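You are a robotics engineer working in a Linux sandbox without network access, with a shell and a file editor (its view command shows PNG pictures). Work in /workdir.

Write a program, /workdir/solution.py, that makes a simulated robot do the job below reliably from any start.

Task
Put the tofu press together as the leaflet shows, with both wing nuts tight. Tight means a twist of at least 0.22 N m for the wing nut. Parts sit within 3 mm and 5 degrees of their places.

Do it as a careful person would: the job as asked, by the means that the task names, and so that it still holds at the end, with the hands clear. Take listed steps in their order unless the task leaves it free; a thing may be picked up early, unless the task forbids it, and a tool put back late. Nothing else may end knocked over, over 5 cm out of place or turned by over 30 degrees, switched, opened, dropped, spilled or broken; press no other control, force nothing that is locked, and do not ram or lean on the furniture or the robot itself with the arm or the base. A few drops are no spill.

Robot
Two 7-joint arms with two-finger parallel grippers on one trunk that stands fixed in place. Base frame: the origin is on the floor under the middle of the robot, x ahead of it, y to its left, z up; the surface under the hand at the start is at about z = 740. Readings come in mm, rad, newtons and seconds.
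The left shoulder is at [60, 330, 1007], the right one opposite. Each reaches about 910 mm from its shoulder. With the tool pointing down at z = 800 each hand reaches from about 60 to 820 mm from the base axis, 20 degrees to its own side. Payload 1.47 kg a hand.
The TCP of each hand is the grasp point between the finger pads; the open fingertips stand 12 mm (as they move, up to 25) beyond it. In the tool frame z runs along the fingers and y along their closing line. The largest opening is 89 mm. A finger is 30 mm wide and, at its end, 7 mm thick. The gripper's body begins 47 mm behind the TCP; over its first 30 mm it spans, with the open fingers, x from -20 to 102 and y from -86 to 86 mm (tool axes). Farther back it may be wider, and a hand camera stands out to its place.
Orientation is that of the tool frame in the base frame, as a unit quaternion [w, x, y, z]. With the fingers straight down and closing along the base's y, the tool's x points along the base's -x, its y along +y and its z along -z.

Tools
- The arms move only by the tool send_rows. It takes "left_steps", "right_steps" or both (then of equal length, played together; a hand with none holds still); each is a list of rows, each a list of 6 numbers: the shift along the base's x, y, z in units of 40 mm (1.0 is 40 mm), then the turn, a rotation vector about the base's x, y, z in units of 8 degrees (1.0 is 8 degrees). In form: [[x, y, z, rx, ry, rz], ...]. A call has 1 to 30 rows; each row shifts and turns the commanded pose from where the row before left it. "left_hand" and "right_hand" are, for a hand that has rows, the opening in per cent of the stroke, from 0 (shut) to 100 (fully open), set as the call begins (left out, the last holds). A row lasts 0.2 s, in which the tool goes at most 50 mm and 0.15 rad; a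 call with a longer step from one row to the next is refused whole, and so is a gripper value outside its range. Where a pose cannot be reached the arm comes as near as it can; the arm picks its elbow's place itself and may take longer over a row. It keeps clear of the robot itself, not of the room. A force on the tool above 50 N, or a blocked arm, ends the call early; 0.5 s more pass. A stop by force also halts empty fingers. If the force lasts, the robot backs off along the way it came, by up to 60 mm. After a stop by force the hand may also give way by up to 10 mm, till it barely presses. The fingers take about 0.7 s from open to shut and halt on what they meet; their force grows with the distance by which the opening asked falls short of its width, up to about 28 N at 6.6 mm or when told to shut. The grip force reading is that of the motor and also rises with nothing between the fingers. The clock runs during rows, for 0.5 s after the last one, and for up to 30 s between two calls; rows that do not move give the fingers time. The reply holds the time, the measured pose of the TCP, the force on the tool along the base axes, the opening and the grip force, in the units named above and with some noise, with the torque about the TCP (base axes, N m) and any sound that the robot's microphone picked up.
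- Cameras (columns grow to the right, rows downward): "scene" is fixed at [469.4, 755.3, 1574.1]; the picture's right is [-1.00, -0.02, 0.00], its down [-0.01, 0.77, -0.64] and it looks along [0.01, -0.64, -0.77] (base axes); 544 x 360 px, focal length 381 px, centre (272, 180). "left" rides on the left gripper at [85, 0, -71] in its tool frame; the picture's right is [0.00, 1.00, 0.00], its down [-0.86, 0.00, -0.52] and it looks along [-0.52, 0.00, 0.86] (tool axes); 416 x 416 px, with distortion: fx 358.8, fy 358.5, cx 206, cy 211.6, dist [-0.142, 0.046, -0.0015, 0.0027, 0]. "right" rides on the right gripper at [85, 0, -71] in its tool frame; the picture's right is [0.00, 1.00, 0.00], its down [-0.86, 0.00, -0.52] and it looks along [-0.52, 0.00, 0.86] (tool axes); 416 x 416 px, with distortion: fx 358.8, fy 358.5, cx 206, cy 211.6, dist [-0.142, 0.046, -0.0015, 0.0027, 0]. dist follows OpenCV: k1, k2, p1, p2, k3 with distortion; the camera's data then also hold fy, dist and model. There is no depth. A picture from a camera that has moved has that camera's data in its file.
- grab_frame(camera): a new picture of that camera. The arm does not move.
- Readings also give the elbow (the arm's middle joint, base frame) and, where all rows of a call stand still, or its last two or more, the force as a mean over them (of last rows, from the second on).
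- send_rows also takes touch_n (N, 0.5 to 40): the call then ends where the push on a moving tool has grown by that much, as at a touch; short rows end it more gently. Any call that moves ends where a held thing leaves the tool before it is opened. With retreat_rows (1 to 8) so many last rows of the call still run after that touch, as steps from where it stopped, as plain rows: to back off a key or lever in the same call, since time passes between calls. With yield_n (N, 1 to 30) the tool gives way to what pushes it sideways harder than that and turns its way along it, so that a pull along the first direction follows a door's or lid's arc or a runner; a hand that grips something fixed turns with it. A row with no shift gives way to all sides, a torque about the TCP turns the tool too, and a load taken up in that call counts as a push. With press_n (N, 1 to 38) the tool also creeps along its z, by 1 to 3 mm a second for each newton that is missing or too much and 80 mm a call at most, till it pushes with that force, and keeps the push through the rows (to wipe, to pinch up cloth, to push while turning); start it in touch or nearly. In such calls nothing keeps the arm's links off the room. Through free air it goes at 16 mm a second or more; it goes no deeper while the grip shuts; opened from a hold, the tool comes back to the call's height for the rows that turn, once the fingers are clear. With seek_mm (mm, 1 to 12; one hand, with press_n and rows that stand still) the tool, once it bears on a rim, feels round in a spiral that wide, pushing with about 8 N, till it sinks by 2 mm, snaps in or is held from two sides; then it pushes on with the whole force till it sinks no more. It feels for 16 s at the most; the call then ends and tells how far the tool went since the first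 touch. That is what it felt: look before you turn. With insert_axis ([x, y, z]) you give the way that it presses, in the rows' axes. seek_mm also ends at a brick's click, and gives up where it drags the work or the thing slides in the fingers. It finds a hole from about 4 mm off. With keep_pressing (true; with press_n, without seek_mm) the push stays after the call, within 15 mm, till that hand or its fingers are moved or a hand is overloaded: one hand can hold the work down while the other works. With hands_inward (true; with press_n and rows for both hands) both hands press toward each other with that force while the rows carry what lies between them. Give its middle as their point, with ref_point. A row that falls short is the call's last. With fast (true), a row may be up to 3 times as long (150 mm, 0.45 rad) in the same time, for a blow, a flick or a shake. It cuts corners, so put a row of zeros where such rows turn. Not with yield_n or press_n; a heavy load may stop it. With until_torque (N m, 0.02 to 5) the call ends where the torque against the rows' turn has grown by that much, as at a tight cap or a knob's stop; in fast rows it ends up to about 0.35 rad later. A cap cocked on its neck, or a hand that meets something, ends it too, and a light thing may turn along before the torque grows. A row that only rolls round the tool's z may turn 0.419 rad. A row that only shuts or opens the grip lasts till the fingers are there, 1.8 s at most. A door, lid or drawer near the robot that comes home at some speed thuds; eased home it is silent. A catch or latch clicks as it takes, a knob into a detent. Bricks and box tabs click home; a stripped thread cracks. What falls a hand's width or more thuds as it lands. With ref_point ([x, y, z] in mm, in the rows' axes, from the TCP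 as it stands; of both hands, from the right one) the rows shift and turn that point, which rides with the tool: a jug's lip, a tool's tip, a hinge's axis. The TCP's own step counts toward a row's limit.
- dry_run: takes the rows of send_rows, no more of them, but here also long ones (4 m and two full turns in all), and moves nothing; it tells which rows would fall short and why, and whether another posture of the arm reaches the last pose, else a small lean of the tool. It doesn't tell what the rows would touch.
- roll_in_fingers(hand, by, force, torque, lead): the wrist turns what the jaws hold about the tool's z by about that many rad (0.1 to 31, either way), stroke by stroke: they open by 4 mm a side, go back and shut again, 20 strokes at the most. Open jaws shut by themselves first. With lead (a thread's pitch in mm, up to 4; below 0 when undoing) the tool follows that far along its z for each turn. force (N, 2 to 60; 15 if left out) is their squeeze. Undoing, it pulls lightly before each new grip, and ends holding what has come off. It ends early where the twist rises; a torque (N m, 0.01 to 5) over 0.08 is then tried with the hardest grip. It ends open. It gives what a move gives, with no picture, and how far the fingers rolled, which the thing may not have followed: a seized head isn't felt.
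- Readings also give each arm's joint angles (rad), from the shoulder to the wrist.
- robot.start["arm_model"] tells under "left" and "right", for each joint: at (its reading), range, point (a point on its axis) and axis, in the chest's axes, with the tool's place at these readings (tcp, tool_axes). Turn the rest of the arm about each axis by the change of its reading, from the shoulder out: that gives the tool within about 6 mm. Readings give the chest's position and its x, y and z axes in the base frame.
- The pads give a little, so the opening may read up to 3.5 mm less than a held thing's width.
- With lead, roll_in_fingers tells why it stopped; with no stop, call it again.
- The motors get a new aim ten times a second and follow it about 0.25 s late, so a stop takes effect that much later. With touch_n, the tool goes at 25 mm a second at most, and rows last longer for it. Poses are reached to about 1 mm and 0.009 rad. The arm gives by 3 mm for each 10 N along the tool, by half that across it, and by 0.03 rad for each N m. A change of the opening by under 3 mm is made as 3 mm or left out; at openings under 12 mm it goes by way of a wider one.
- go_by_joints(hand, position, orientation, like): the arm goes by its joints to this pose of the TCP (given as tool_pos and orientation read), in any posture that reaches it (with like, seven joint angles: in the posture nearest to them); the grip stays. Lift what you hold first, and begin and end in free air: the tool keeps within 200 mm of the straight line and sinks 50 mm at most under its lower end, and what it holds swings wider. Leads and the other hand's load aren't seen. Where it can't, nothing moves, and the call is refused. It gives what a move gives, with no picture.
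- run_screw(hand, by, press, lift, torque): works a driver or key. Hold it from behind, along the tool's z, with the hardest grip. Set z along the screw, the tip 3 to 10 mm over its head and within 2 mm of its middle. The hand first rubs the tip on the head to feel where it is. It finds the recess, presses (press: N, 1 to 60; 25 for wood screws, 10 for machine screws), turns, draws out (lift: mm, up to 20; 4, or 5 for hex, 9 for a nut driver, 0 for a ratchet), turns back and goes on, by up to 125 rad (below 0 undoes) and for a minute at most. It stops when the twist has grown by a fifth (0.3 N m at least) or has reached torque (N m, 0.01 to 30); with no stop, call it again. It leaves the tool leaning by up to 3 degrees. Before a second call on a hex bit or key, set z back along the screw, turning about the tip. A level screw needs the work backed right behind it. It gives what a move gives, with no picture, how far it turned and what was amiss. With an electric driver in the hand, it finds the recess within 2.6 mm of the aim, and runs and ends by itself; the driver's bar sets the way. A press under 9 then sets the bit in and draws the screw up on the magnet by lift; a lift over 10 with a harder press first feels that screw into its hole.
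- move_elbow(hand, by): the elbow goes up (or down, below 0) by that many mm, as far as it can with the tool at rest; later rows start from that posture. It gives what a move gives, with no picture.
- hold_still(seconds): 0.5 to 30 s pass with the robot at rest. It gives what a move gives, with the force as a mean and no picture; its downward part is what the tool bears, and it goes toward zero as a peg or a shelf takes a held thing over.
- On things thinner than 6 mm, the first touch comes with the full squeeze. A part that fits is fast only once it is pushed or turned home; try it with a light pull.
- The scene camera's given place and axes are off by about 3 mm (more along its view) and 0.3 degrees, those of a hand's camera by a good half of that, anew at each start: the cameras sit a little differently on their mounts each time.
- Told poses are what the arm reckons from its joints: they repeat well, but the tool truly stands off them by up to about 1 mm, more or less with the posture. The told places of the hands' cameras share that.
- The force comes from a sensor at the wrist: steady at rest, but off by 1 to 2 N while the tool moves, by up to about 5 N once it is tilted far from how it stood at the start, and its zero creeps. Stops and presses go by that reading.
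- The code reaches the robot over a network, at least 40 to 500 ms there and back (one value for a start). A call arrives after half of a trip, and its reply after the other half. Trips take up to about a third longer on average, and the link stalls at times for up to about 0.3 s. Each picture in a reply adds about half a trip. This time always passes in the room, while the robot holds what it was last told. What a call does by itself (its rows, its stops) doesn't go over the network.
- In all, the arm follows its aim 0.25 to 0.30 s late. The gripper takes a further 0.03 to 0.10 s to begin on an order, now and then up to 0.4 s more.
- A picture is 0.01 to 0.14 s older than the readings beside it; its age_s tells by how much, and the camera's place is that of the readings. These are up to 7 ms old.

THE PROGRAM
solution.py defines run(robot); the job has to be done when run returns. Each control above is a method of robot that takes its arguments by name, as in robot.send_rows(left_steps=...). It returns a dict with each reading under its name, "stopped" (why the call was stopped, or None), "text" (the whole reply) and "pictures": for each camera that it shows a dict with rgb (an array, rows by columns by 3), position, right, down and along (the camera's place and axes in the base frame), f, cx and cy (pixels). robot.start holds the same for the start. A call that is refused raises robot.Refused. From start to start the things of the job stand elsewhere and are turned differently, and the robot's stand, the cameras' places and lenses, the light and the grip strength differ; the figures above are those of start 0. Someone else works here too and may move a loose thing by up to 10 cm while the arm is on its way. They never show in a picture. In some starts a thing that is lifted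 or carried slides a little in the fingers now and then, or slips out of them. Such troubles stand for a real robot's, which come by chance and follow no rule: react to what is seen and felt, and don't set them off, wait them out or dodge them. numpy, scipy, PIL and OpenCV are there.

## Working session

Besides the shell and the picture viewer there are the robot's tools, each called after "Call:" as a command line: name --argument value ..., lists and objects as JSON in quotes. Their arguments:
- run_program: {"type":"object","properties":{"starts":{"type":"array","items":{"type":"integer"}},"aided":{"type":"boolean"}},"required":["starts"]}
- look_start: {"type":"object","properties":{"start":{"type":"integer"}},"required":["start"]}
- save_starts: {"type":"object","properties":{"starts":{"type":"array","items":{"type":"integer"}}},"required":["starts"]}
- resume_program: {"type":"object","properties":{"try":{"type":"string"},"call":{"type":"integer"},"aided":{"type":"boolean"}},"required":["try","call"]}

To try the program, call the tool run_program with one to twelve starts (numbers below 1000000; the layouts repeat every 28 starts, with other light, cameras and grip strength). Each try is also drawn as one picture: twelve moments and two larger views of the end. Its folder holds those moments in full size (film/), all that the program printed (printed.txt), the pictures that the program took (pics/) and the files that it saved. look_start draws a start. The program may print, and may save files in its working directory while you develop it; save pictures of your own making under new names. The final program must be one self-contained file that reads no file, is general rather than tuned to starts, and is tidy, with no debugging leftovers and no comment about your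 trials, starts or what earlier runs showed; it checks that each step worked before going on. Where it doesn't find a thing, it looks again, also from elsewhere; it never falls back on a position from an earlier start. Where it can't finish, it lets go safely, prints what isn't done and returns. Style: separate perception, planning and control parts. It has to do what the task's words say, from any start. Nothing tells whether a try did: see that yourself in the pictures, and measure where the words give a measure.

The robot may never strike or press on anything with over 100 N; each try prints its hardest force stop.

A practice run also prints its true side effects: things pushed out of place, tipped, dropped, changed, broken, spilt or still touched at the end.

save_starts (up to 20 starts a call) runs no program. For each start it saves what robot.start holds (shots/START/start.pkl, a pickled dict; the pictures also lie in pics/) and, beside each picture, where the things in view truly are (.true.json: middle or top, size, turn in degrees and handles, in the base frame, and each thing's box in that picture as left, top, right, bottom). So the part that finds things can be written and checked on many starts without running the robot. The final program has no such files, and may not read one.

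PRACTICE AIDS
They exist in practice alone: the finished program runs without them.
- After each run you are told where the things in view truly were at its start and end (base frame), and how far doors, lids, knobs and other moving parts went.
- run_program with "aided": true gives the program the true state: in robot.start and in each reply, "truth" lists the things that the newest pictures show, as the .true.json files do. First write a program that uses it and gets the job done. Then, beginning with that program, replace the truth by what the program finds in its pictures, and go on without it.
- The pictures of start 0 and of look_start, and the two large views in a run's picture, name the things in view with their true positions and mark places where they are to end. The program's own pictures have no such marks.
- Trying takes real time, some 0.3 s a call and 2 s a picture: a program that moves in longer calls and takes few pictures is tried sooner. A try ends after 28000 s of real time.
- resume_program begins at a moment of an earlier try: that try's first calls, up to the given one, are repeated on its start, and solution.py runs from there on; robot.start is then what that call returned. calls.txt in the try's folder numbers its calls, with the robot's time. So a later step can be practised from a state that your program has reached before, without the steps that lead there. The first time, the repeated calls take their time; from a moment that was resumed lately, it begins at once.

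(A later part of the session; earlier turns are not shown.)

Call:
run_program --starts '[1,3]'

```text
start 1: the program ran to its end; ended at 1361 s after 622 calls; force stops 0; side effects: none; picture: runs/012_start1/film.png
truly, at the start (base frame, mm): drain plate middle [405.0, 445.0, 765.0], turned -90.0 degrees; long wall middle [495.0, 445.0, 788.0], turned -90.0 degrees; long wall middle [575.0, 445.0, 788.0], turned -90.0 degrees; short wall middle [425.0, -95.0, 780.0], turned -90.0 degrees; short wall middle [500.0, -95.0, 780.0], turned -90.0 degrees; short wall middle [575.0, -95.0, 780.0], turned -90.0 degrees; pressing lid middle [333.0, -249.0, 791.0], turned -150.0 degrees; pressing lid middle [578.0, -242.0, 791.0], turned 50.0 degrees; press bar middle [575.0, 150.0, 763.0], turned -90.0 degrees; nylon washer middle [313.0, 419.0, 758.0], turned -109.0 degrees; nylon washer middle [344.0, 331.0, 758.0], turned 9.0 degrees; wing nut middle [439.0, -184.0, 762.0], turned 166.0 degrees; wing nut middle [355.0, -150.0, 765.0], turned -90.0 degrees; press base middle [450.0, 150.0, 823.0], turned -90.0 degrees; tofu press board middle [450.0, 150.0, 753.0], turned -90.0 degrees
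truly, at the end (base frame, mm): drain plate middle [450.0, 150.0, 780.0], turned -90.0 degrees; long wall middle [415.0, 150.0, 802.0], turned -90.0 degrees; long wall middle [485.0, 149.0, 806.0], turned -90.0 degrees; short wall middle [450.0, 150.0, 811.0], turned 0.0 degrees; short wall middle [585.0, 180.0, 777.0], turned -90.0 degrees; short wall middle [450.0, 72.0, 814.0], turned 0.0 degrees; pressing lid middle [333.0, -249.0, 791.0], turned -150.0 degrees; pressing lid middle [578.0, -242.0, 791.0], turned 50.0 degrees; press bar middle [575.0, 150.0, 763.0], turned -90.0 degrees; nylon washer middle [313.0, 419.0, 758.0], turned -109.0 degrees; nylon washer middle [344.0, 331.0, 758.0], turned 9.0 degrees; wing nut middle [442.0, -185.0, 762.0], turned 166.0 degrees; wing nut middle [355.0, -150.0, 765.0], turned -90.0 degrees; press base middle [450.0, 150.0, 823.0], turned -90.0 degrees; tofu press board middle [450.0, 150.0, 753.0], turned -90.0 degrees
Trying again: the right hand was stopped 165 mm and 117 degrees from its aim.
Trying again: the left hand was stopped 208 mm and 90 degrees from its aim.
Trying again: the right hand was stopped 279 mm and 54 degrees from its aim.
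Trying again: the short wall did not come up.
Trying again: the short wall is not where it was.
Trying another viewpoint: the left hand was stopped 42 mm and 25 degrees from its aim
Trying again: no short wall is to be seen.
Giving up: a step failed again and again.
Not done: a short wall is not in place; a pressing lid is not in place; a pressing lid is not in place; a press bar is not in place; a nylon washer is not in place; a nylon washer is not in place; a wing nut is not in place; a wing nut is not in place; the wing nuts are not tight.

start 3: the program ran to its end; ended at 857 s after 341 calls; force stops 0; side effects: none; picture: runs/012_start3/film.png
truly, at the start (base frame, mm): drain plate middle [505.0, 245.0, 765.0], turned -90.0 degrees; long wall middle [595.0, 245.0, 788.0], turned -90.0 degrees; long wall middle [675.0, 245.0, 788.0], turned -90.0 degrees; short wall middle [525.0, -295.0, 780.0], turned -90.0 degrees; short wall middle [600.0, -295.0, 780.0], turned -90.0 degrees; short wall middle [675.0, -295.0, 780.0], turned -90.0 degrees; pressing lid middle [473.0, -444.0, 791.0], turned -11.0 degrees; pressing lid middle [687.0, -440.0, 791.0], turned 103.0 degrees; press bar middle [675.0, -50.0, 763.0], turned -90.0 degrees; nylon washer middle [397.0, -60.0, 758.0], turned 174.0 degrees; nylon washer middle [411.0, 124.0, 758.0], turned 34.0 degrees; wing nut middle [596.0, -417.0, 762.0], turned 45.0 degrees; wing nut middle [455.0, -350.0, 765.0], turned -90.0 degrees; press base middle [550.0, -50.0, 823.0], turned -90.0 degrees; tofu press board middle [550.0, -50.0, 753.0], turned -90.0 degrees
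truly, at the end (base frame, mm): drain plate middle [540.0, -50.0, 780.0], turned -88.0 degrees; long wall middle [506.0, -51.0, 802.0], turned 92.0 degrees; long wall middle [550.0, 250.0, 788.0], turned -180.0 degrees; short wall middle [525.0, -295.0, 780.0], turned -90.0 degrees; short wall middle [600.0, -295.0, 780.0], turned -90.0 degrees; short wall middle [675.0, -295.0, 780.0], turned -90.0 degrees; pressing lid middle [473.0, -444.0, 791.0], turned -11.0 degrees; pressing lid middle [687.0, -440.0, 791.0], turned 103.0 degrees; press bar middle [675.0, -50.0, 763.0], turned -90.0 degrees; nylon washer middle [397.0, -60.0, 758.0], turned 174.0 degrees; nylon washer middle [411.0, 124.0, 758.0], turned 34.0 degrees; wing nut middle [598.0, -416.0, 762.0], turned 45.0 degrees; wing nut middle [455.0, -350.0, 765.0], turned -90.0 degrees
Trying again: the press is not where it was.
Trying again: the base is nowhere to be seen.
Trying again: the base is nowhere to be seen.
Trying again: the base is nowhere to be seen.
Trying again: the base is nowhere to be seen.
Trying another viewpoint: the right hand was stopped 21 mm and 10 degrees from its aim
Trying again: the base is nowhere to be seen.
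Trying another viewpoint: the right hand was stopped 24 mm and 11 degrees from its aim
Trying again: the base is nowhere to be seen.
Trying another viewpoint: the right hand was stopped 27 mm and 12 degrees from its aim
Trying again: the base is nowhere to be seen.
Trying again: the base is nowhere to be seen.
Trying another viewpoint: the right hand was stopped 17 mm and 8 degrees from its aim
Trying again: the base is nowhere to be seen.
Giving up: a step failed again and again.
Trying another viewpoint: the right hand was stopped 25 mm and 12 degrees from its aim
While leaving: the base is nowhere to be seen.
Not done: a long wall is not in place; a short wall is not in place; a short wall is not in place; a short wall is not in place; a pressing lid is not in place; a pressing lid is not in place; a press bar is not in place; a nylon washer is not in place; a nylon washer is not in place; a wing nut is not in place; a wing nut is not in place; the wing nuts are not tight.
```

```bash
cd /workdir && ls && wc -l src/*.py
```

```text
ba.py
build.py
camlib.py
col.py
dev.py
devhooks.py
dims.py
ex2.py
ex_lib.py
gmm.py
kin.py
lab.py
mont.py
pics
plan1.py
plan2.py
rec.py
rec_survey.py
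resume.py
runs
shots
solution.py
src
start0
sub.py
t1.py
t_cal.py
t_fing.py
t_leaf.py
t_lid.py
t_plan.py
t_search.py
t_show.py
t_survey.py
t_zoom.py
tmp
tools_m.py
    95 src/a_geom.py
   137 src/b_shapes.py
   178 src/c_models.py
   378 src/d_vision.py
    71 src/e_scene.py
   170 src/f_read.py
    86 src/k_kin.py
    72 src/m_plan.py
   317 src/n_grasp.py
   179 src/p_control.py
   174 src/q_observe.py
   276 src/r_job.py
  2133 total
```

```bash
cd /workdir && cat src/r_job.py
```

```text
class Handler:
    """Takes parts, puts them on their seats and sets them down."""

    def __init__(self, mover, observer):
        self.mover, self.observer, self.scene = mover, observer, mover.scene

    def pick(self, part, plan):
        arm, grip, name = plan.arm, plan.grip, part.kind.name
        part.failed.append((arm, grip.hold))
        self.mover.travel(arm, backed(part.pose @ grip.first, STAND_OFF), width=plan.opening)
        self.observer.confirm(part, arm)
        tool, part.inspected = part.pose @ grip.first, False
        touched = not arm.settle(backed(tool, 38)) or arm.creep(offset(backed(tool, 38), tool), 5, 4)
        trace('   at part', offset(arm.tool, tool) * RD, touched)  #DEV
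        if touched and gap(arm.tool, tool)[0] > 3:
            raise Trouble(f"the fingers met something short of the {name}")
        if touched:
            arm.feel(-1.0 * tool[:3, 2], 30)
        miss = apply(inv(arm.tool), tool[:3, 3]) * [1, 0, 1]
        arm.grip(0)
        trace('   gripped', arm.width, grip.width, arm.read('ft_force'))  #DEV
        if not (-4 < arm.width - grip.width < 3 if grip.firm else arm.width > 1.5):
            raise Trouble(f"the fingers closed to {arm.width:.0f} mm on the {name}")
        arm.held, arm.in_hand, arm.held_width, part.held = part, shifted(inv(grip.hold), miss), arm.width, True
        if arm.feel(20 * Z, 20, 4) and arm.holds():
            self.let_go(arm)
        if not arm.holds():
            raise Trouble(f"the {name} did not come up")

    def let_go(self, arm, spare=10):
        """Open the fingers a little and draw them off the part."""
        part, arm.held = arm.held, None
        part.pose, part.held = arm.tool @ arm.in_hand, False
        arm.grip(arm.held_width + spare)
        arm.feel(-45 * arm.tool[:3, 2], 12, 5)

    def lower(self, plan, on_base, spiral):
        """Line the held part up over its seat and lower it by feel; tells whether it went in."""
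        arm, seat, scene = plan.arm, plan.seat, self.scene

        def tool_at(height, aside=(0, 0)):
            return shifted(scene.base @ on_base, [*aside, height]) @ inv(arm.in_hand)

        def left():
            if not arm.holds():
                raise Trouble(f"the {seat.kind.name} has slipped out")
            return (arm.tool @ arm.in_hand)[2, 3] - (scene.base @ on_base)[2, 3]

        self.mover.travel(arm, tool_at(plan.rise))
        if self.observer.align(arm):
            arm.settle(tool_at(plan.rise), 2)
        for _ in range(3):
            if arm.settle(tool_at(seat.entry + 8), 1.5) and not self.observer.align(arm):
                break
        ends = apply(arm.in_hand, 0.8 * np.outer((1, -1), X) * seat.kind.corners[:, 0].max())
        for aside in ((0, 0), (0, 0), (0.5, 0), (-0.5, 0), (0, 0.5), (0, -0.5)):
            arm.settle(tool_at(seat.entry + 1.3, aside), 0.35, ends, 5)
            arm.feel(-(left() + 3) * Z, 4, 2)
            trace('   left', left(), offset(arm.tool @ arm.in_hand, scene.base @ on_base) * RD)  #DEV
            if left() < max(seat.entry - 1.5, seat.inside):
                break
        if left() > seat.inside:
            arm.send([STILL] * 3, press_n=9, seek_mm=spiral, insert_axis=[0, 0, -1])
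            trace('   sought', left(), offset(arm.tool @ arm.in_hand, scene.base @ on_base) * RD, arm.read('ft_force'))  #DEV
            arm.feel(1.5 * Z, 30)
            return left() < seat.inside + 1
        return True

    def start_thread(self, arm):
        """Turn a nut that bears on its rod; tells whether the thread then holds it against a light pull."""
        arm.roll(-np.degrees(arm.joints[6] + 2.0), 10, press_n=4, until_torque=0.25)
        trace('   turned', (arm.tool @ arm.in_hand)[2, 3] - self.scene.base[2, 3] - 119, arm.read('ft_force'), arm.twist())  #DEV
        arm.send([np.r_[1.2 * Z, 0, 0, 0], STILL])
        holds = arm.feel(5 * Z, 3.5, 0.7)
        trace('   pulled', holds, (arm.tool @ arm.in_hand)[2, 3] - self.scene.base[2, 3] - 119, arm.read('ft_force'))  #DEV
        return holds and arm.holds()

    def seat(self, plan):
        arm, part, seat = plan.arm, plan.arm.held, plan.seat
        on_base = inv(self.scene.base) @ plan.goal
        for spiral in (1.5, 2.5, 3.5, 4):
            if self.lower(plan, on_base, spiral) and (seat.kind is not NUT or self.start_thread(arm)):
                break
            self.withdraw(arm)
        else:
            raise Trouble(f"the {part.kind.name} does not go in")
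        self.let_go(arm)
        if seat.kind is not NUT:
            part.pose = self.scene.base @ on_base
        if not self.observer.is_seated(part, seat, arm):
            self.observer.lose(part, part.pose[:3, 3])
            raise Trouble(f"the {part.kind.name} is not on its seat")

    def set_down(self, plan):
        arm, part = plan.arm, plan.arm.held
        self.mover.travel(arm, raised(plan.goal, plan.rise) @ inv(arm.in_hand))
        if arm.feel(-(plan.rise + 8) * Z, 4):
            arm.feel(0.7 * Z, 30)
        self.let_go(arm, 10 if plan.grip.firm else max(10, 52 - arm.held_width))
        self.observer.lose(part, part.pose[:3, 3])

    def withdraw(self, arm):
        """Draw the hand out into the open: upward with a part, else back along the fingers."""
        for _ in range(5):
            if self.scene.obstacles().clearance(arm.shape(), [arm.tool])[0] > 12:
                return
            arm.feel(18 * (Z if arm.held else -arm.tool[:3, 2]), 20, 5)

    def recover(self):
        """Free the hands after a step that went wrong, and find what they have lost."""
        for arm in self.mover.arms:
            arm.send([STILL] * 3)
            part = arm.held
            if part:
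                part.pose = arm.tool @ arm.in_hand
            if arm.holds():
                self.withdraw(arm)
                self.set_down(plan_putting_back(self.scene, arm, self.mover.obstacles(arm)))
            elif part:
                arm.held = None
                arm.grip(arm.held_width + 10)
                self.withdraw(arm)
                self.observer.lose(part, part.pose[:3, 3])
            else:
                if arm.read("finger_force") > 5:
                    arm.grip(arm.width + 10)
                self.withdraw(arm)
        if self.observer.press_in_doubt:
            self.observer.find_press()


class Screwer:
    """Turns a nut by the tips of its wings, half a turn at a stroke."""

    TIGHT, OPENING = 0.33, 58   # N m, with room to spare over the 0.22 asked for; mm

    def __init__(self, mover, observer):
        self.mover, self.observer, self.scene = mover, observer, mover.scene

    def approach(self, nut):
        arm, tool = plan_turning(nut.pose, self.mover.arms, self.scene.obstacles([nut]))
        hold = inv(nut.pose) @ tool
        self.mover.travel(arm, backed(tool, 25), width=self.OPENING)
        if not self.observer.is_seated(nut, nut.seat, arm):
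            raise Trouble("the wing nut is not on its rod")
        self.mover.travel(arm, backed(nut.pose @ hold, 25), width=self.OPENING)
        if not arm.settle(nut.pose @ hold, 0.4, tries=6):
            raise Trouble("the fingers met something at the wing nut")
        return arm

    def snug(self, arm, zero):
        """Go on in small steps; gives how far they went and whether the nut is tight."""
        for steps in range(1, 16):
            arm.roll(-2, 3)
            trace('      twist', arm.twist() - zero)  #DEV
            if arm.twist() - zero > self.TIGHT:
                return 2 * steps, True
        return 2 * steps, False

    def turn(self, nut, degrees, per_row):
        """Turn a nut down by so much, or until it is tight; gives how far it went and whether it is."""
        arm, done, tight = self.approach(nut), 0, False
        while done < degrees - 1 and not tight:
            if arm.joints[6] < -0.9:
                arm.roll(180, 20)
            zero = arm.twist()
            arm.grip(0)
            if not 37 < arm.width < 45:
                raise Trouble("the fingers missed the wings")
            stroke = min(180, degrees - done, np.degrees(arm.joints[6] + 2.0))
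            went, stopped = arm.roll(-stroke, per_row, until_torque=0.13)
            more, tight = self.snug(arm, zero) if stopped else (0, False)
            trace('   stroke', went, stopped, more, tight, arm.read('ft_force'), arm.twist(), arm.width)  #DEV
            done, sunk = done + more - went, THREAD_PITCH * (more - went) / 360
            nut.on_base = raised(nut.on_base, -sunk) @ pose(R=turn(Z, went - more))
            arm.send([np.r_[-sunk * Z, 0, 0, 0], STILL, STILL], self.OPENING)
        self.scene.move_base(self.scene.base)
        arm.feel(25 * Z, 12, 5)
        return done, tight


# ======================================================================================
# The job.
# ======================================================================================
class Job:
    ATTEMPTS = 10

    def __init__(self, robot):
        self.scene = Scene()
        self.mover = Mover(robot, self.scene)
        self.observer = Observer(self.mover)
        self.handler = Handler(self.mover, self.observer)
        self.screwer = Screwer(self.mover, self.observer)
        self.tight = False

    def persist(self, step, *arguments):
        """Repeat a step until it tells that it is done, getting out of trouble in between."""
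        troubled = False
        for _ in range(self.ATTEMPTS):
            try:
                if troubled:
                    self.handler.recover()
                troubled = False
                checkpoint(self)  #DEV
                if step(*arguments):
                    return
            except Trouble as trouble:
                print(f"Trying again: {trouble}.")
                trace('TROUBLE', trouble)  #DEV
                troubled = True
        raise Trouble("a step failed again and again")

    def bring(self, kind):
        """Bring a part of this kind to a seat, or at least nearer to it."""
        if not self.scene.loose(kind):
            self.observer.hunt(kind)
        for part in self.scene.loose(kind):
            if kind.small and not part.inspected:
                self.observer.inspect(part)
        plan, part = plan_next(self.scene, kind, self.mover.arms, self.mover.obstacles_without)
        trace(kind.name, 'SEAT' if plan.seat else 'DOWN', plan.arm.side, 'cost', plan.cost, part.pose[:3, 3], 'tilt', angle(part.pose[:3, 2], Z), 'lean', angle((part.pose @ plan.grip.first)[:3, 2], -Z), angle((plan.goal @ plan.grip.hold)[:3, 2], -Z), 'w', plan.grip.width, 'skew', plan.grip.skew, 'firm', plan.grip.firm, 'to', plan.goal[:3, 3], angle(plan.goal[:3, 2], Z))  #DEV
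        self.handler.pick(part, plan)
        if plan.seat:
            self.handler.seat(plan)
        else:
            self.handler.set_down(plan)
        return bool(plan.seat)

    def run_down(self, nut):
        """Spin a nut down to just above its washer; further alone, it would tip the bar."""
        above = nut.on_base[2, 3] - nut.seat.pose[2, 3] - 1.2
        return above < 0.3 or self.screwer.turn(nut, 360 * above / THREAD_PITCH, 20)

    def tighten(self):
        """Tighten the nuts by turns, until one is found still tight after the other was made so."""
        other_tight = False
        for nut in [part for part in self.scene.seated() if part.kind is NUT][::-1] * 12:
            turned, tight = self.screwer.turn(nut, 180, 5)
            self.tight, other_tight = tight and other_tight and turned < 30, tight
            if self.tight:
                break
        return self.tight

    def do(self):
        self.persist(self.observer.survey)
        for kind in dict.fromkeys(seat.kind for seat in SEATS):
            while self.scene.free_seats(kind):
                self.persist(self.bring, kind)
                if kind is NUT:
                    self.persist(self.run_down, max(self.scene.seated(), key=lambda part: part.pose[2, 3]))
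        self.persist(self.tighten)
        for part in self.observer.misplaced():
            print(f"Not done: a {part.kind.name} seems to be off its place.")

    def leave(self):
        """Let go of everything and take the hands out of the way."""
        for step in [self.handler.recover] + [functools.partial(self.mover.park, arm) for arm in self.mover.arms]:
            try:
                step()
            except Trouble as trouble:
                print(f"While leaving: {trouble}.")

    def undone(self):
        empty = [seat.kind.name for seat in SEATS if seat in self.scene.free_seats(seat.kind)]
        return [f"a {name} is not in place" for name in empty] + ["the wing nuts are not tight"] * (not self.tight)


def run(robot):
    job = Job(robot)
    restore(job)  #DEV
    try:
        job.do()
    except Trouble as trouble:
        print(f"Giving up: {trouble}.")
    job.leave()
    print("Not done: " + "; ".join(job.undone()) + "." if job.undone() else "The press is together and tight.")
```

```bash
cd /workdir && cat src/p_control.py src/q_observe.py
```

```text
# ======================================================================================
# Control: the two arms.
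# ======================================================================================
ROW_UNITS = np.r_[[40.0] * 3, [np.radians(8)] * 3]
STILL = np.zeros(6)


class Link:
    """The robot and its latest readings."""

    def __init__(self, robot):
        self.robot, self.readings = robot, dict(robot.start)

    def call(self, control, **arguments):
        try:
            reply = getattr(self.robot, control)(**arguments)
        except self.robot.Refused as refusal:
            raise Trouble(f"{control} was refused: {refusal}")
        record(self, control, arguments, reply)  #DEV
        if "left_tool_pos" in reply:
            self.readings = reply
        return reply


class Arm:
    """One arm with its gripper and camera."""

    def __init__(self, link, side):
        self.link, self.side = link, side
        self.kinematics = Kinematics(link.robot.start, side)
        self.lens = Lens(link.robot.start["pictures"][side], self.tool)
        outward = np.sign(self.kinematics.shoulder[1])
        self.home = pose([440, 490 * outward, 1015], yawed(180 + 30 * outward))
        self.held = self.in_hand = self.held_width = None

    def read(self, name):
        return self.link.readings[f"{self.side}_{name}"]

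    @property
    def tool(self):
        w, x, y, z = self.read("orientation")
        return pose(self.read("tool_pos"), Rotation.from_quat([x, y, z, w]).as_matrix())

    @property
    def joints(self):
        return np.array(self.read("joint angles"), float)

    @property
    def width(self):
        return float(self.read("gripper_width"))

    def shape(self):
        """The hand and what it holds, in the tool frame."""
        shape = hand_shape(self.width)
        return shape.add(self.held.kind.shape, self.in_hand) if self.held else shape

    def send(self, steps, width=None, **options):
        """Play steps (mm and rad) as rows; gives the reason why they were stopped, if they were."""
        rows = (np.array(steps) / ROW_UNITS).tolist()
        if width is not None:
            options[f"{self.side}_hand"] = float(np.clip(100 * width / STROKE, 0, 100))
        for first in range(0, len(rows), 30):
            stopped = self.link.call("send_rows", **{f"{self.side}_steps": rows[first:first + 30]}, **options)["stopped"]
            if stopped:
                return stopped
        return None

    def steps_through(self, waypoints, stride):
        steps, at, q = [], self.tool, self.joints
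        for waypoint in waypoints:
            poses = [at] + self.kinematics.path(q, at, waypoint, stride)
            steps += [offset(a, b) for a, b in zip(poses, poses[1:])] + [STILL]
            at, q = waypoint, self.kinematics.solve([waypoint])[0][0] if len(waypoints) > 1 else q
        return steps

    def move(self, *waypoints, width=None):
        """Go through free air along straight lines, coming down the last bit by feel, and check the arrival."""
        *earlier, goal = waypoints
        way = offset(earlier[-1] if earlier else self.tool, goal)
        last_bit = way * min(1, 35 / max(np.linalg.norm(way[:3]), 1)) if way[2] < -5 and goal[2, 3] < 930 else STILL
        stopped = self.send(self.steps_through(earlier + [nudged(goal, -last_bit)], 32), width)
        if not stopped and last_bit.any():
            stopped = self.creep(offset(self.tool, goal), 10)
        distance, spin = gap(self.tool, goal)
        if stopped or distance > 8 or spin > 4:
            raise Trouble(f"the {self.side} hand was stopped {distance:.0f} mm and {spin:.0f} degrees from its aim")

    def creep(self, step, force, stride=5.0):
        """Make a small step slowly, or stop where the push has grown by this force; tells whether it has."""
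        rows = int(max(np.linalg.norm(step[:3]) / stride, np.linalg.norm(step[3:]) / 0.04)) + 1
        return bool(self.send([step / rows] * rows + [STILL], touch_n=force))

    def settle(self, goal, within=0.8, points=np.zeros((1, 3)), tries=4):
        """Creep up on a near pose until these points of the tool frame are in place; tells whether the way was free."""
        for attempt in range(tries):
            miss = (apply(goal, points) - apply(self.tool, points)) * [1, 1, 0.4]
            if np.linalg.norm(miss, axis=1).max() < within and gap(self.tool, goal)[1] < 0.7:
                break
            if self.creep(offset(self.tool, goal) * (0.6 if attempt else 1), 6):
                return False
        return True

    def roll(self, degrees, per_row, **options):
        """Turn about the vertical, anticlockwise from above; gives how far it went and whether it was stopped."""
        rows, before = int(abs(degrees) / per_row) + 1, self.joints[6]
        stopped = self.send([np.r_[0, 0, 0, np.radians(degrees / rows) * Z]] * rows + [STILL], **options)
        return (np.degrees(self.joints[6] - before) if stopped else degrees), bool(stopped)

    def twist(self):
        return self.read("ft_torque")[2]

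    def feel(self, shift, force, stride=3.0):
        return self.creep(np.r_[shift, 0, 0, 0], force, stride)

    def holds(self):
        """Whether the opening still is that of the grip that was taken."""
        return self.held is not None and abs(self.width - self.held_width) < 3.5

    def grip(self, width):
        self.send([STILL] * 3, width)

    def look(self):
        picture = self.link.call("grab_frame", camera=self.side)["pictures"][self.side]
        return View(self.lens, picture, self.tool, self.width)


class Mover:
    """Takes one arm at a time about the scene, the other one keeping out of its way."""

    def __init__(self, robot, scene):
        self.link, self.scene = Link(robot), scene
        self.arms = [Arm(self.link, side) for side in ("left", "right")]
        for arm in self.arms:
            foot = pose(arm.kinematics.shoulder)
            scene.walls.append((Shape().box([-90, -90, -300], [80, 90, 0]), foot))

    def other(self, arm):
        return self.arms[arm is self.arms[0]]

    def obstacles(self, arm, without=(), beside=False):
        """What the arm must keep clear of, with the other hand parked or, beside it, where it is."""
        other = self.other(arm)
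        hand = Shape().add(other.shape(), grow=15), other.tool if beside else other.home
        return self.scene.obstacles(without, [hand])

    def obstacles_without(self, part):
        """For each arm, and under None for both, what is in the way of taking a part."""
        return {None: self.scene.obstacles([part]), **{arm: self.obstacles(arm, [part]) for arm in self.arms}}

    def park(self, arm):
        if gap(arm.tool, arm.home)[0] > 20:
            self.travel(arm, arm.home, beside=True)

    def travel(self, arm, goal, beside=False, width=None):
        if not beside:
            self.park(self.other(arm))
        shape = arm.shape() if width is None else arm.shape().add(finger_shape(width))
        arm.move(*route(arm, goal, self.obstacles(arm, beside=beside), shape), width=width)

    def view(self, target, distance, arms=None, earlier=(), probes=None, beside=False):
        """Take a picture of the target, from another side than the earlier views."""
        eyes, options = [v.eye for v in earlier], []
        for arm in arms or self.arms:
            extra = 4 * (gap(arm.tool, arm.home)[0] < 20)
            obstacles = self.obstacles(arm, beside=beside)
            options += [(cost + extra, arm, tool)
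                        for cost, tool in viewpoints(arm, target, distance, obstacles, eyes, probes)[:3]]
        for _, arm, tool in sorted(options, key=lambda option: option[0]):
            try:
                self.travel(arm, tool, beside, STROKE)
                return arm.look()
            except Trouble as trouble:
                print(f"Trying another viewpoint: {trouble}")
        if distance > 420:
            raise Trouble("no viewpoint can be reached")
        nearer = target + 25 * unit((np.array([400, 0, 0]) - target) * [1, 1, 0])
        return self.view(nearer, distance + 35, arms, earlier, probes, beside)


class Observer:
    """Takes the cameras where they are needed to keep the scene up to date."""

    SEARCH_ORDER = [BAR, PLATE, LONG_WALL, LID, SHORT_WALL, WASHER, NUT]

    def __init__(self, mover):
        self.mover, self.scene, self.press_in_doubt = mover, mover.scene, False

    def views_of(self, target, distance, count, arms=None, probes=None):
        views = []
        for _ in range(count):
            views.append(self.mover.view(target, distance, arms, views, probes))
        return views

    def table_frame(self):
        """A frame on the mat under the base: y along the base and to the left, x away from the robot."""
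        along = self.scene.base[:3, 0] * np.sign(self.scene.base[1, 0])
        return pose(self.scene.base[:3, 3] - BASE_THICKNESS * Z, np.array([np.cross(along, Z), along, Z]).T)

    def find_base(self, views):
        """Search for the base, in more and more views."""
        scene = self.scene
        for spot in ((520, 50), (520, -150), (520, 250), (660, 50), (420, 50)):
            views.append(self.mover.view(np.r_[spot, scene.table_z + 20], 450, earlier=views[2:]))
            search = Search(BASE, views, scene.things([BASE, *scene.seated()]), scene.ground(with_press=False))
            fits = search.run((250, -400), (850, 450))
            trace('base', *[(f.pose[:3, 3], f.quality, f.purity, f.count) for f in fits[:1]])  #DEV
            if fits and fits[0].quality > 0.3:
                found = fits[0].pose if scene.base is None else BASE.nearest(fits[0].pose, scene.base)
                return scene.move_base(level_pose(found, found[2, 3]))
        raise Trouble("the base is nowhere to be seen")

    def survey(self):
        """Find the base, the mat, the leaflet and the parts, and calibrate both cameras on the way."""
        scene, mover = self.scene, self.mover
        if RESUMED: return True  #DEV
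        self.find_base([View(arm.lens, mover.link.robot.start["pictures"][arm.side], arm.tool, arm.width)
                        for arm in mover.arms])
        frame = self.table_frame()
        scene.unexplored = [(Shape().box([-260, -600, 0], [260, 600, 96]).box([220, -600, 0], [600, 600, 256]), frame)]
        zones, middle, own = [], [], []
        for arm in mover.arms[::-1]:
            end = apply(frame, 300 * np.sign(arm.home[1, 3]) * Y)
            middle += self.views_of(frame[:3, 3], 335, 3, [arm])
            scene.base = calibrate(scene, middle[-3:]).pose
            zones.append((self.views_of(end, 400, 3, [arm]), end, 260))
            own.append(middle[-3:] + zones[-1][0])
        scene.table_z, views = scene.base[2, 3] - BASE_TOP, own[0] + own[1]
        read_mat(scene, views)
        read_leaflet(scene, views)
        read_parts(scene, zones + [(middle, frame[:3, 3], 260)], self.SEARCH_ORDER)
        bases = [calibrate(scene, some).pose for some in own]
        trace('bases', bases[0][:3, 3], bases[1][:3, 3], [a.lens.error * RD for a in mover.arms])  #DEV
        scene.base = nudged(bases[0], offset(*bases) / 2)
        scene.table_z = scene.base[2, 3] - BASE_TOP
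        scene.mat[2, 3] = scene.table_z + MAT_THICKNESS
        for part in scene.parts:
            part.pose = refit(scene, part, showing(views, part) or views).pose
        read_racks(scene)
        scene.unexplored = []
        return True

    def review(self, near, distance=330):
        """Look round a place: forget the loose parts that are gone from there, and find those that are new."""
        scene = self.scene
        near = np.r_[near[:2], scene.table_z + MAT_THICKNESS]
        views = self.views_of(near, distance, 3)
        for part in [p for p in scene.parts if not (p.seat or p.held) and len(showing(views, p)) > 1]:
            fit = refit(scene, part, showing(views, part))
            trace('   review', part.kind.name, part.pose[:3, 3].round(), 'q %.2f p %.2f n %d' % (fit.quality, fit.purity, fit.count))  #DEV
            if believable(part.kind, fit):
                part.pose = fit.pose
            elif fit.count > 50:
                scene.parts.remove(part)
        read_parts(scene, [(views, near, 0.6 * distance)], self.SEARCH_ORDER)

    def hunt(self, kind):
        """Look all over the table until a loose part of this kind turns up."""
        frame = self.table_frame()
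        for distance in (380, 290):
            for spot in itertools.product((-110, 110), (0, -200, 200, -400, 400)):
                self.review(apply(frame, [*spot, 0]), distance)
                if self.scene.loose(kind):
                    return
        raise Trouble(f"no {kind.name} is to be seen")

    def lose(self, part, near):
        """Forget where a part is, and look for it round a place."""
        known = list(self.scene.parts)
        self.scene.parts.remove(part)
        self.review(near)
        for found in self.scene.loose(part.kind):
            if found not in known and gap(found.pose, part.pose)[0] < 10:
                found.failed = part.failed

    def inspect(self, part):
        """Make out from close by how a small part lies."""
        scene, kind, at = self.scene, part.kind, part.pose[:3, 3]
        views = self.views_of(at, 190, 3, probes=apply(part.pose, kind.corners[::5]))
        search = Search(kind, views, scene.things([part]), scene.ground())
        fits = [refit(scene, part, views)]
        fits += [refit(scene, part, views, fit.pose) for fit in search.run(at[:2] - 15, at[:2] + 15, 8)[:3]]
        best = max(fits, key=lambda fit: fit.quality)
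        trace('   inspect', kind.name, best.pose[:3, 3], [(round(angle(f.pose[:3, 2], Z)), f.quality, f.purity) for f in fits])  #DEV
        sketch('inspect', views, [(kind.shape, best.pose)])  #DEV
        if not believable(kind, best):
            self.lose(part, at)
            raise Trouble(f"the {kind.name} is not where it was")
        part.pose, part.inspected = best.pose, True

    def confirm(self, part, arm):
        """See the part once more from where the hand sets out to take it."""
        view = arm.look()
        fit = refit(self.scene, part, [view], reaches=(10, 6, 4, 2.5, 1.5))
        distance, spin = gap(part.pose, fit.pose)
        trace('   confirm', offset(part.pose, fit.pose) * RD, 'q %.2f p %.2f n %d' % (fit.quality, fit.purity, fit.count))  #DEV
        sketch('confirm', [view], [(part.kind.shape, fit.pose)])  #DEV
        if fit.quality < 0.3 or fit.purity < 0.1:
            self.lose(part, part.pose[:3, 3])
            raise Trouble(f"the {part.kind.name} is not where it was")
        part.pose = fit.pose
        if distance > 5 or spin > 8:
            part.inspected = False
            raise Trouble(f"the {part.kind.name} lies otherwise than it did")

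    def align(self, arm):
        """See in one picture how a part sits in the fingers and where the press is; tells whether the part has slid."""
        view, kind = arm.look(), arm.held.kind
        fit = read_grasp(view, kind, arm.tool @ arm.in_hand)
        distance, spin = gap(arm.in_hand, inv(arm.tool) @ fit.pose)
        arm.in_hand = inv(arm.tool) @ fit.pose
        found = read_press(self.scene, [view], [(kind.shape, fit.pose)])
        sketch('align', [view], [(kind.shape, fit.pose), (BASE.shape, self.scene.base)] + [(p.kind.shape, p.pose) for p in self.scene.seated()])  #DEV
        if not found:
            self.press_in_doubt = True
            raise Trouble("the press is not where it was")
        return distance > 2 or spin > 2.5

    def find_press(self):
        """See the press from two sides, and search for it if it has gone."""
        views = self.views_of(self.scene.base[:3, 3], 330, 2)
        if not read_press(self.scene, views):
            self.find_base(views)
            read_press(self.scene, self.views_of(self.scene.base[:3, 3], 330, 2))
        self.press_in_doubt = False

    def is_seated(self, part, seat, arm):
        """Whether a part shows on its seat, from where the arm is or else from two other sides."""
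        scene = self.scene
        for look in (lambda: [arm.look()], lambda: self.views_of(part.pose[:3, 3], 230, 2)):
            views = look()
            read_press(scene, views, apart=part)
            fit = read_seated(scene, part, views)
            trace('   seated? q', fit.quality, fit.count, offset(seat.pose, inv(scene.base) @ part.kind.nearest(fit.pose, scene.base @ seat.pose)) * RD)  #DEV
            sketch('seated', views, [(part.kind.shape, fit.pose), (BASE.shape, scene.base)] + [(p.kind.shape, p.pose) for p in self.scene.seated() if p is not part])  #DEV
            if fit.quality > 0.3 and sits_well(scene, part.kind, seat, fit.pose):
                part.seat, part.on_base = seat, seat.pose
                if part.kind is NUT:
                    found = inv(scene.base) @ fit.pose
                    part.on_base = pose([*seat.pose[:2, 3], found[2, 3]], turn(Z, heading(found)))
                scene.move_base(scene.base)
                return True
        part.seat = None
        return False

    def misplaced(self):
        """The parts that a last look round the press shows off their seats."""
        scene = self.scene
        views = self.views_of(raised(scene.base, 60)[:3, 3], 300, 4)
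        read_press(scene, views)
        fits = {part: read_seated(scene, part, views) for part in scene.seated()}
        for p, f in fits.items(): trace('   end', p.kind.name, f.quality, f.count, offset(p.seat.pose, inv(scene.base) @ p.kind.nearest(f.pose, scene.base @ p.seat.pose)) * RD)  #DEV
        return [part for part, fit in fits.items()
                if fit.count > 100 and (fit.quality < 0.15 or not sits_well(scene, part.kind, part.seat, fit.pose))]
```

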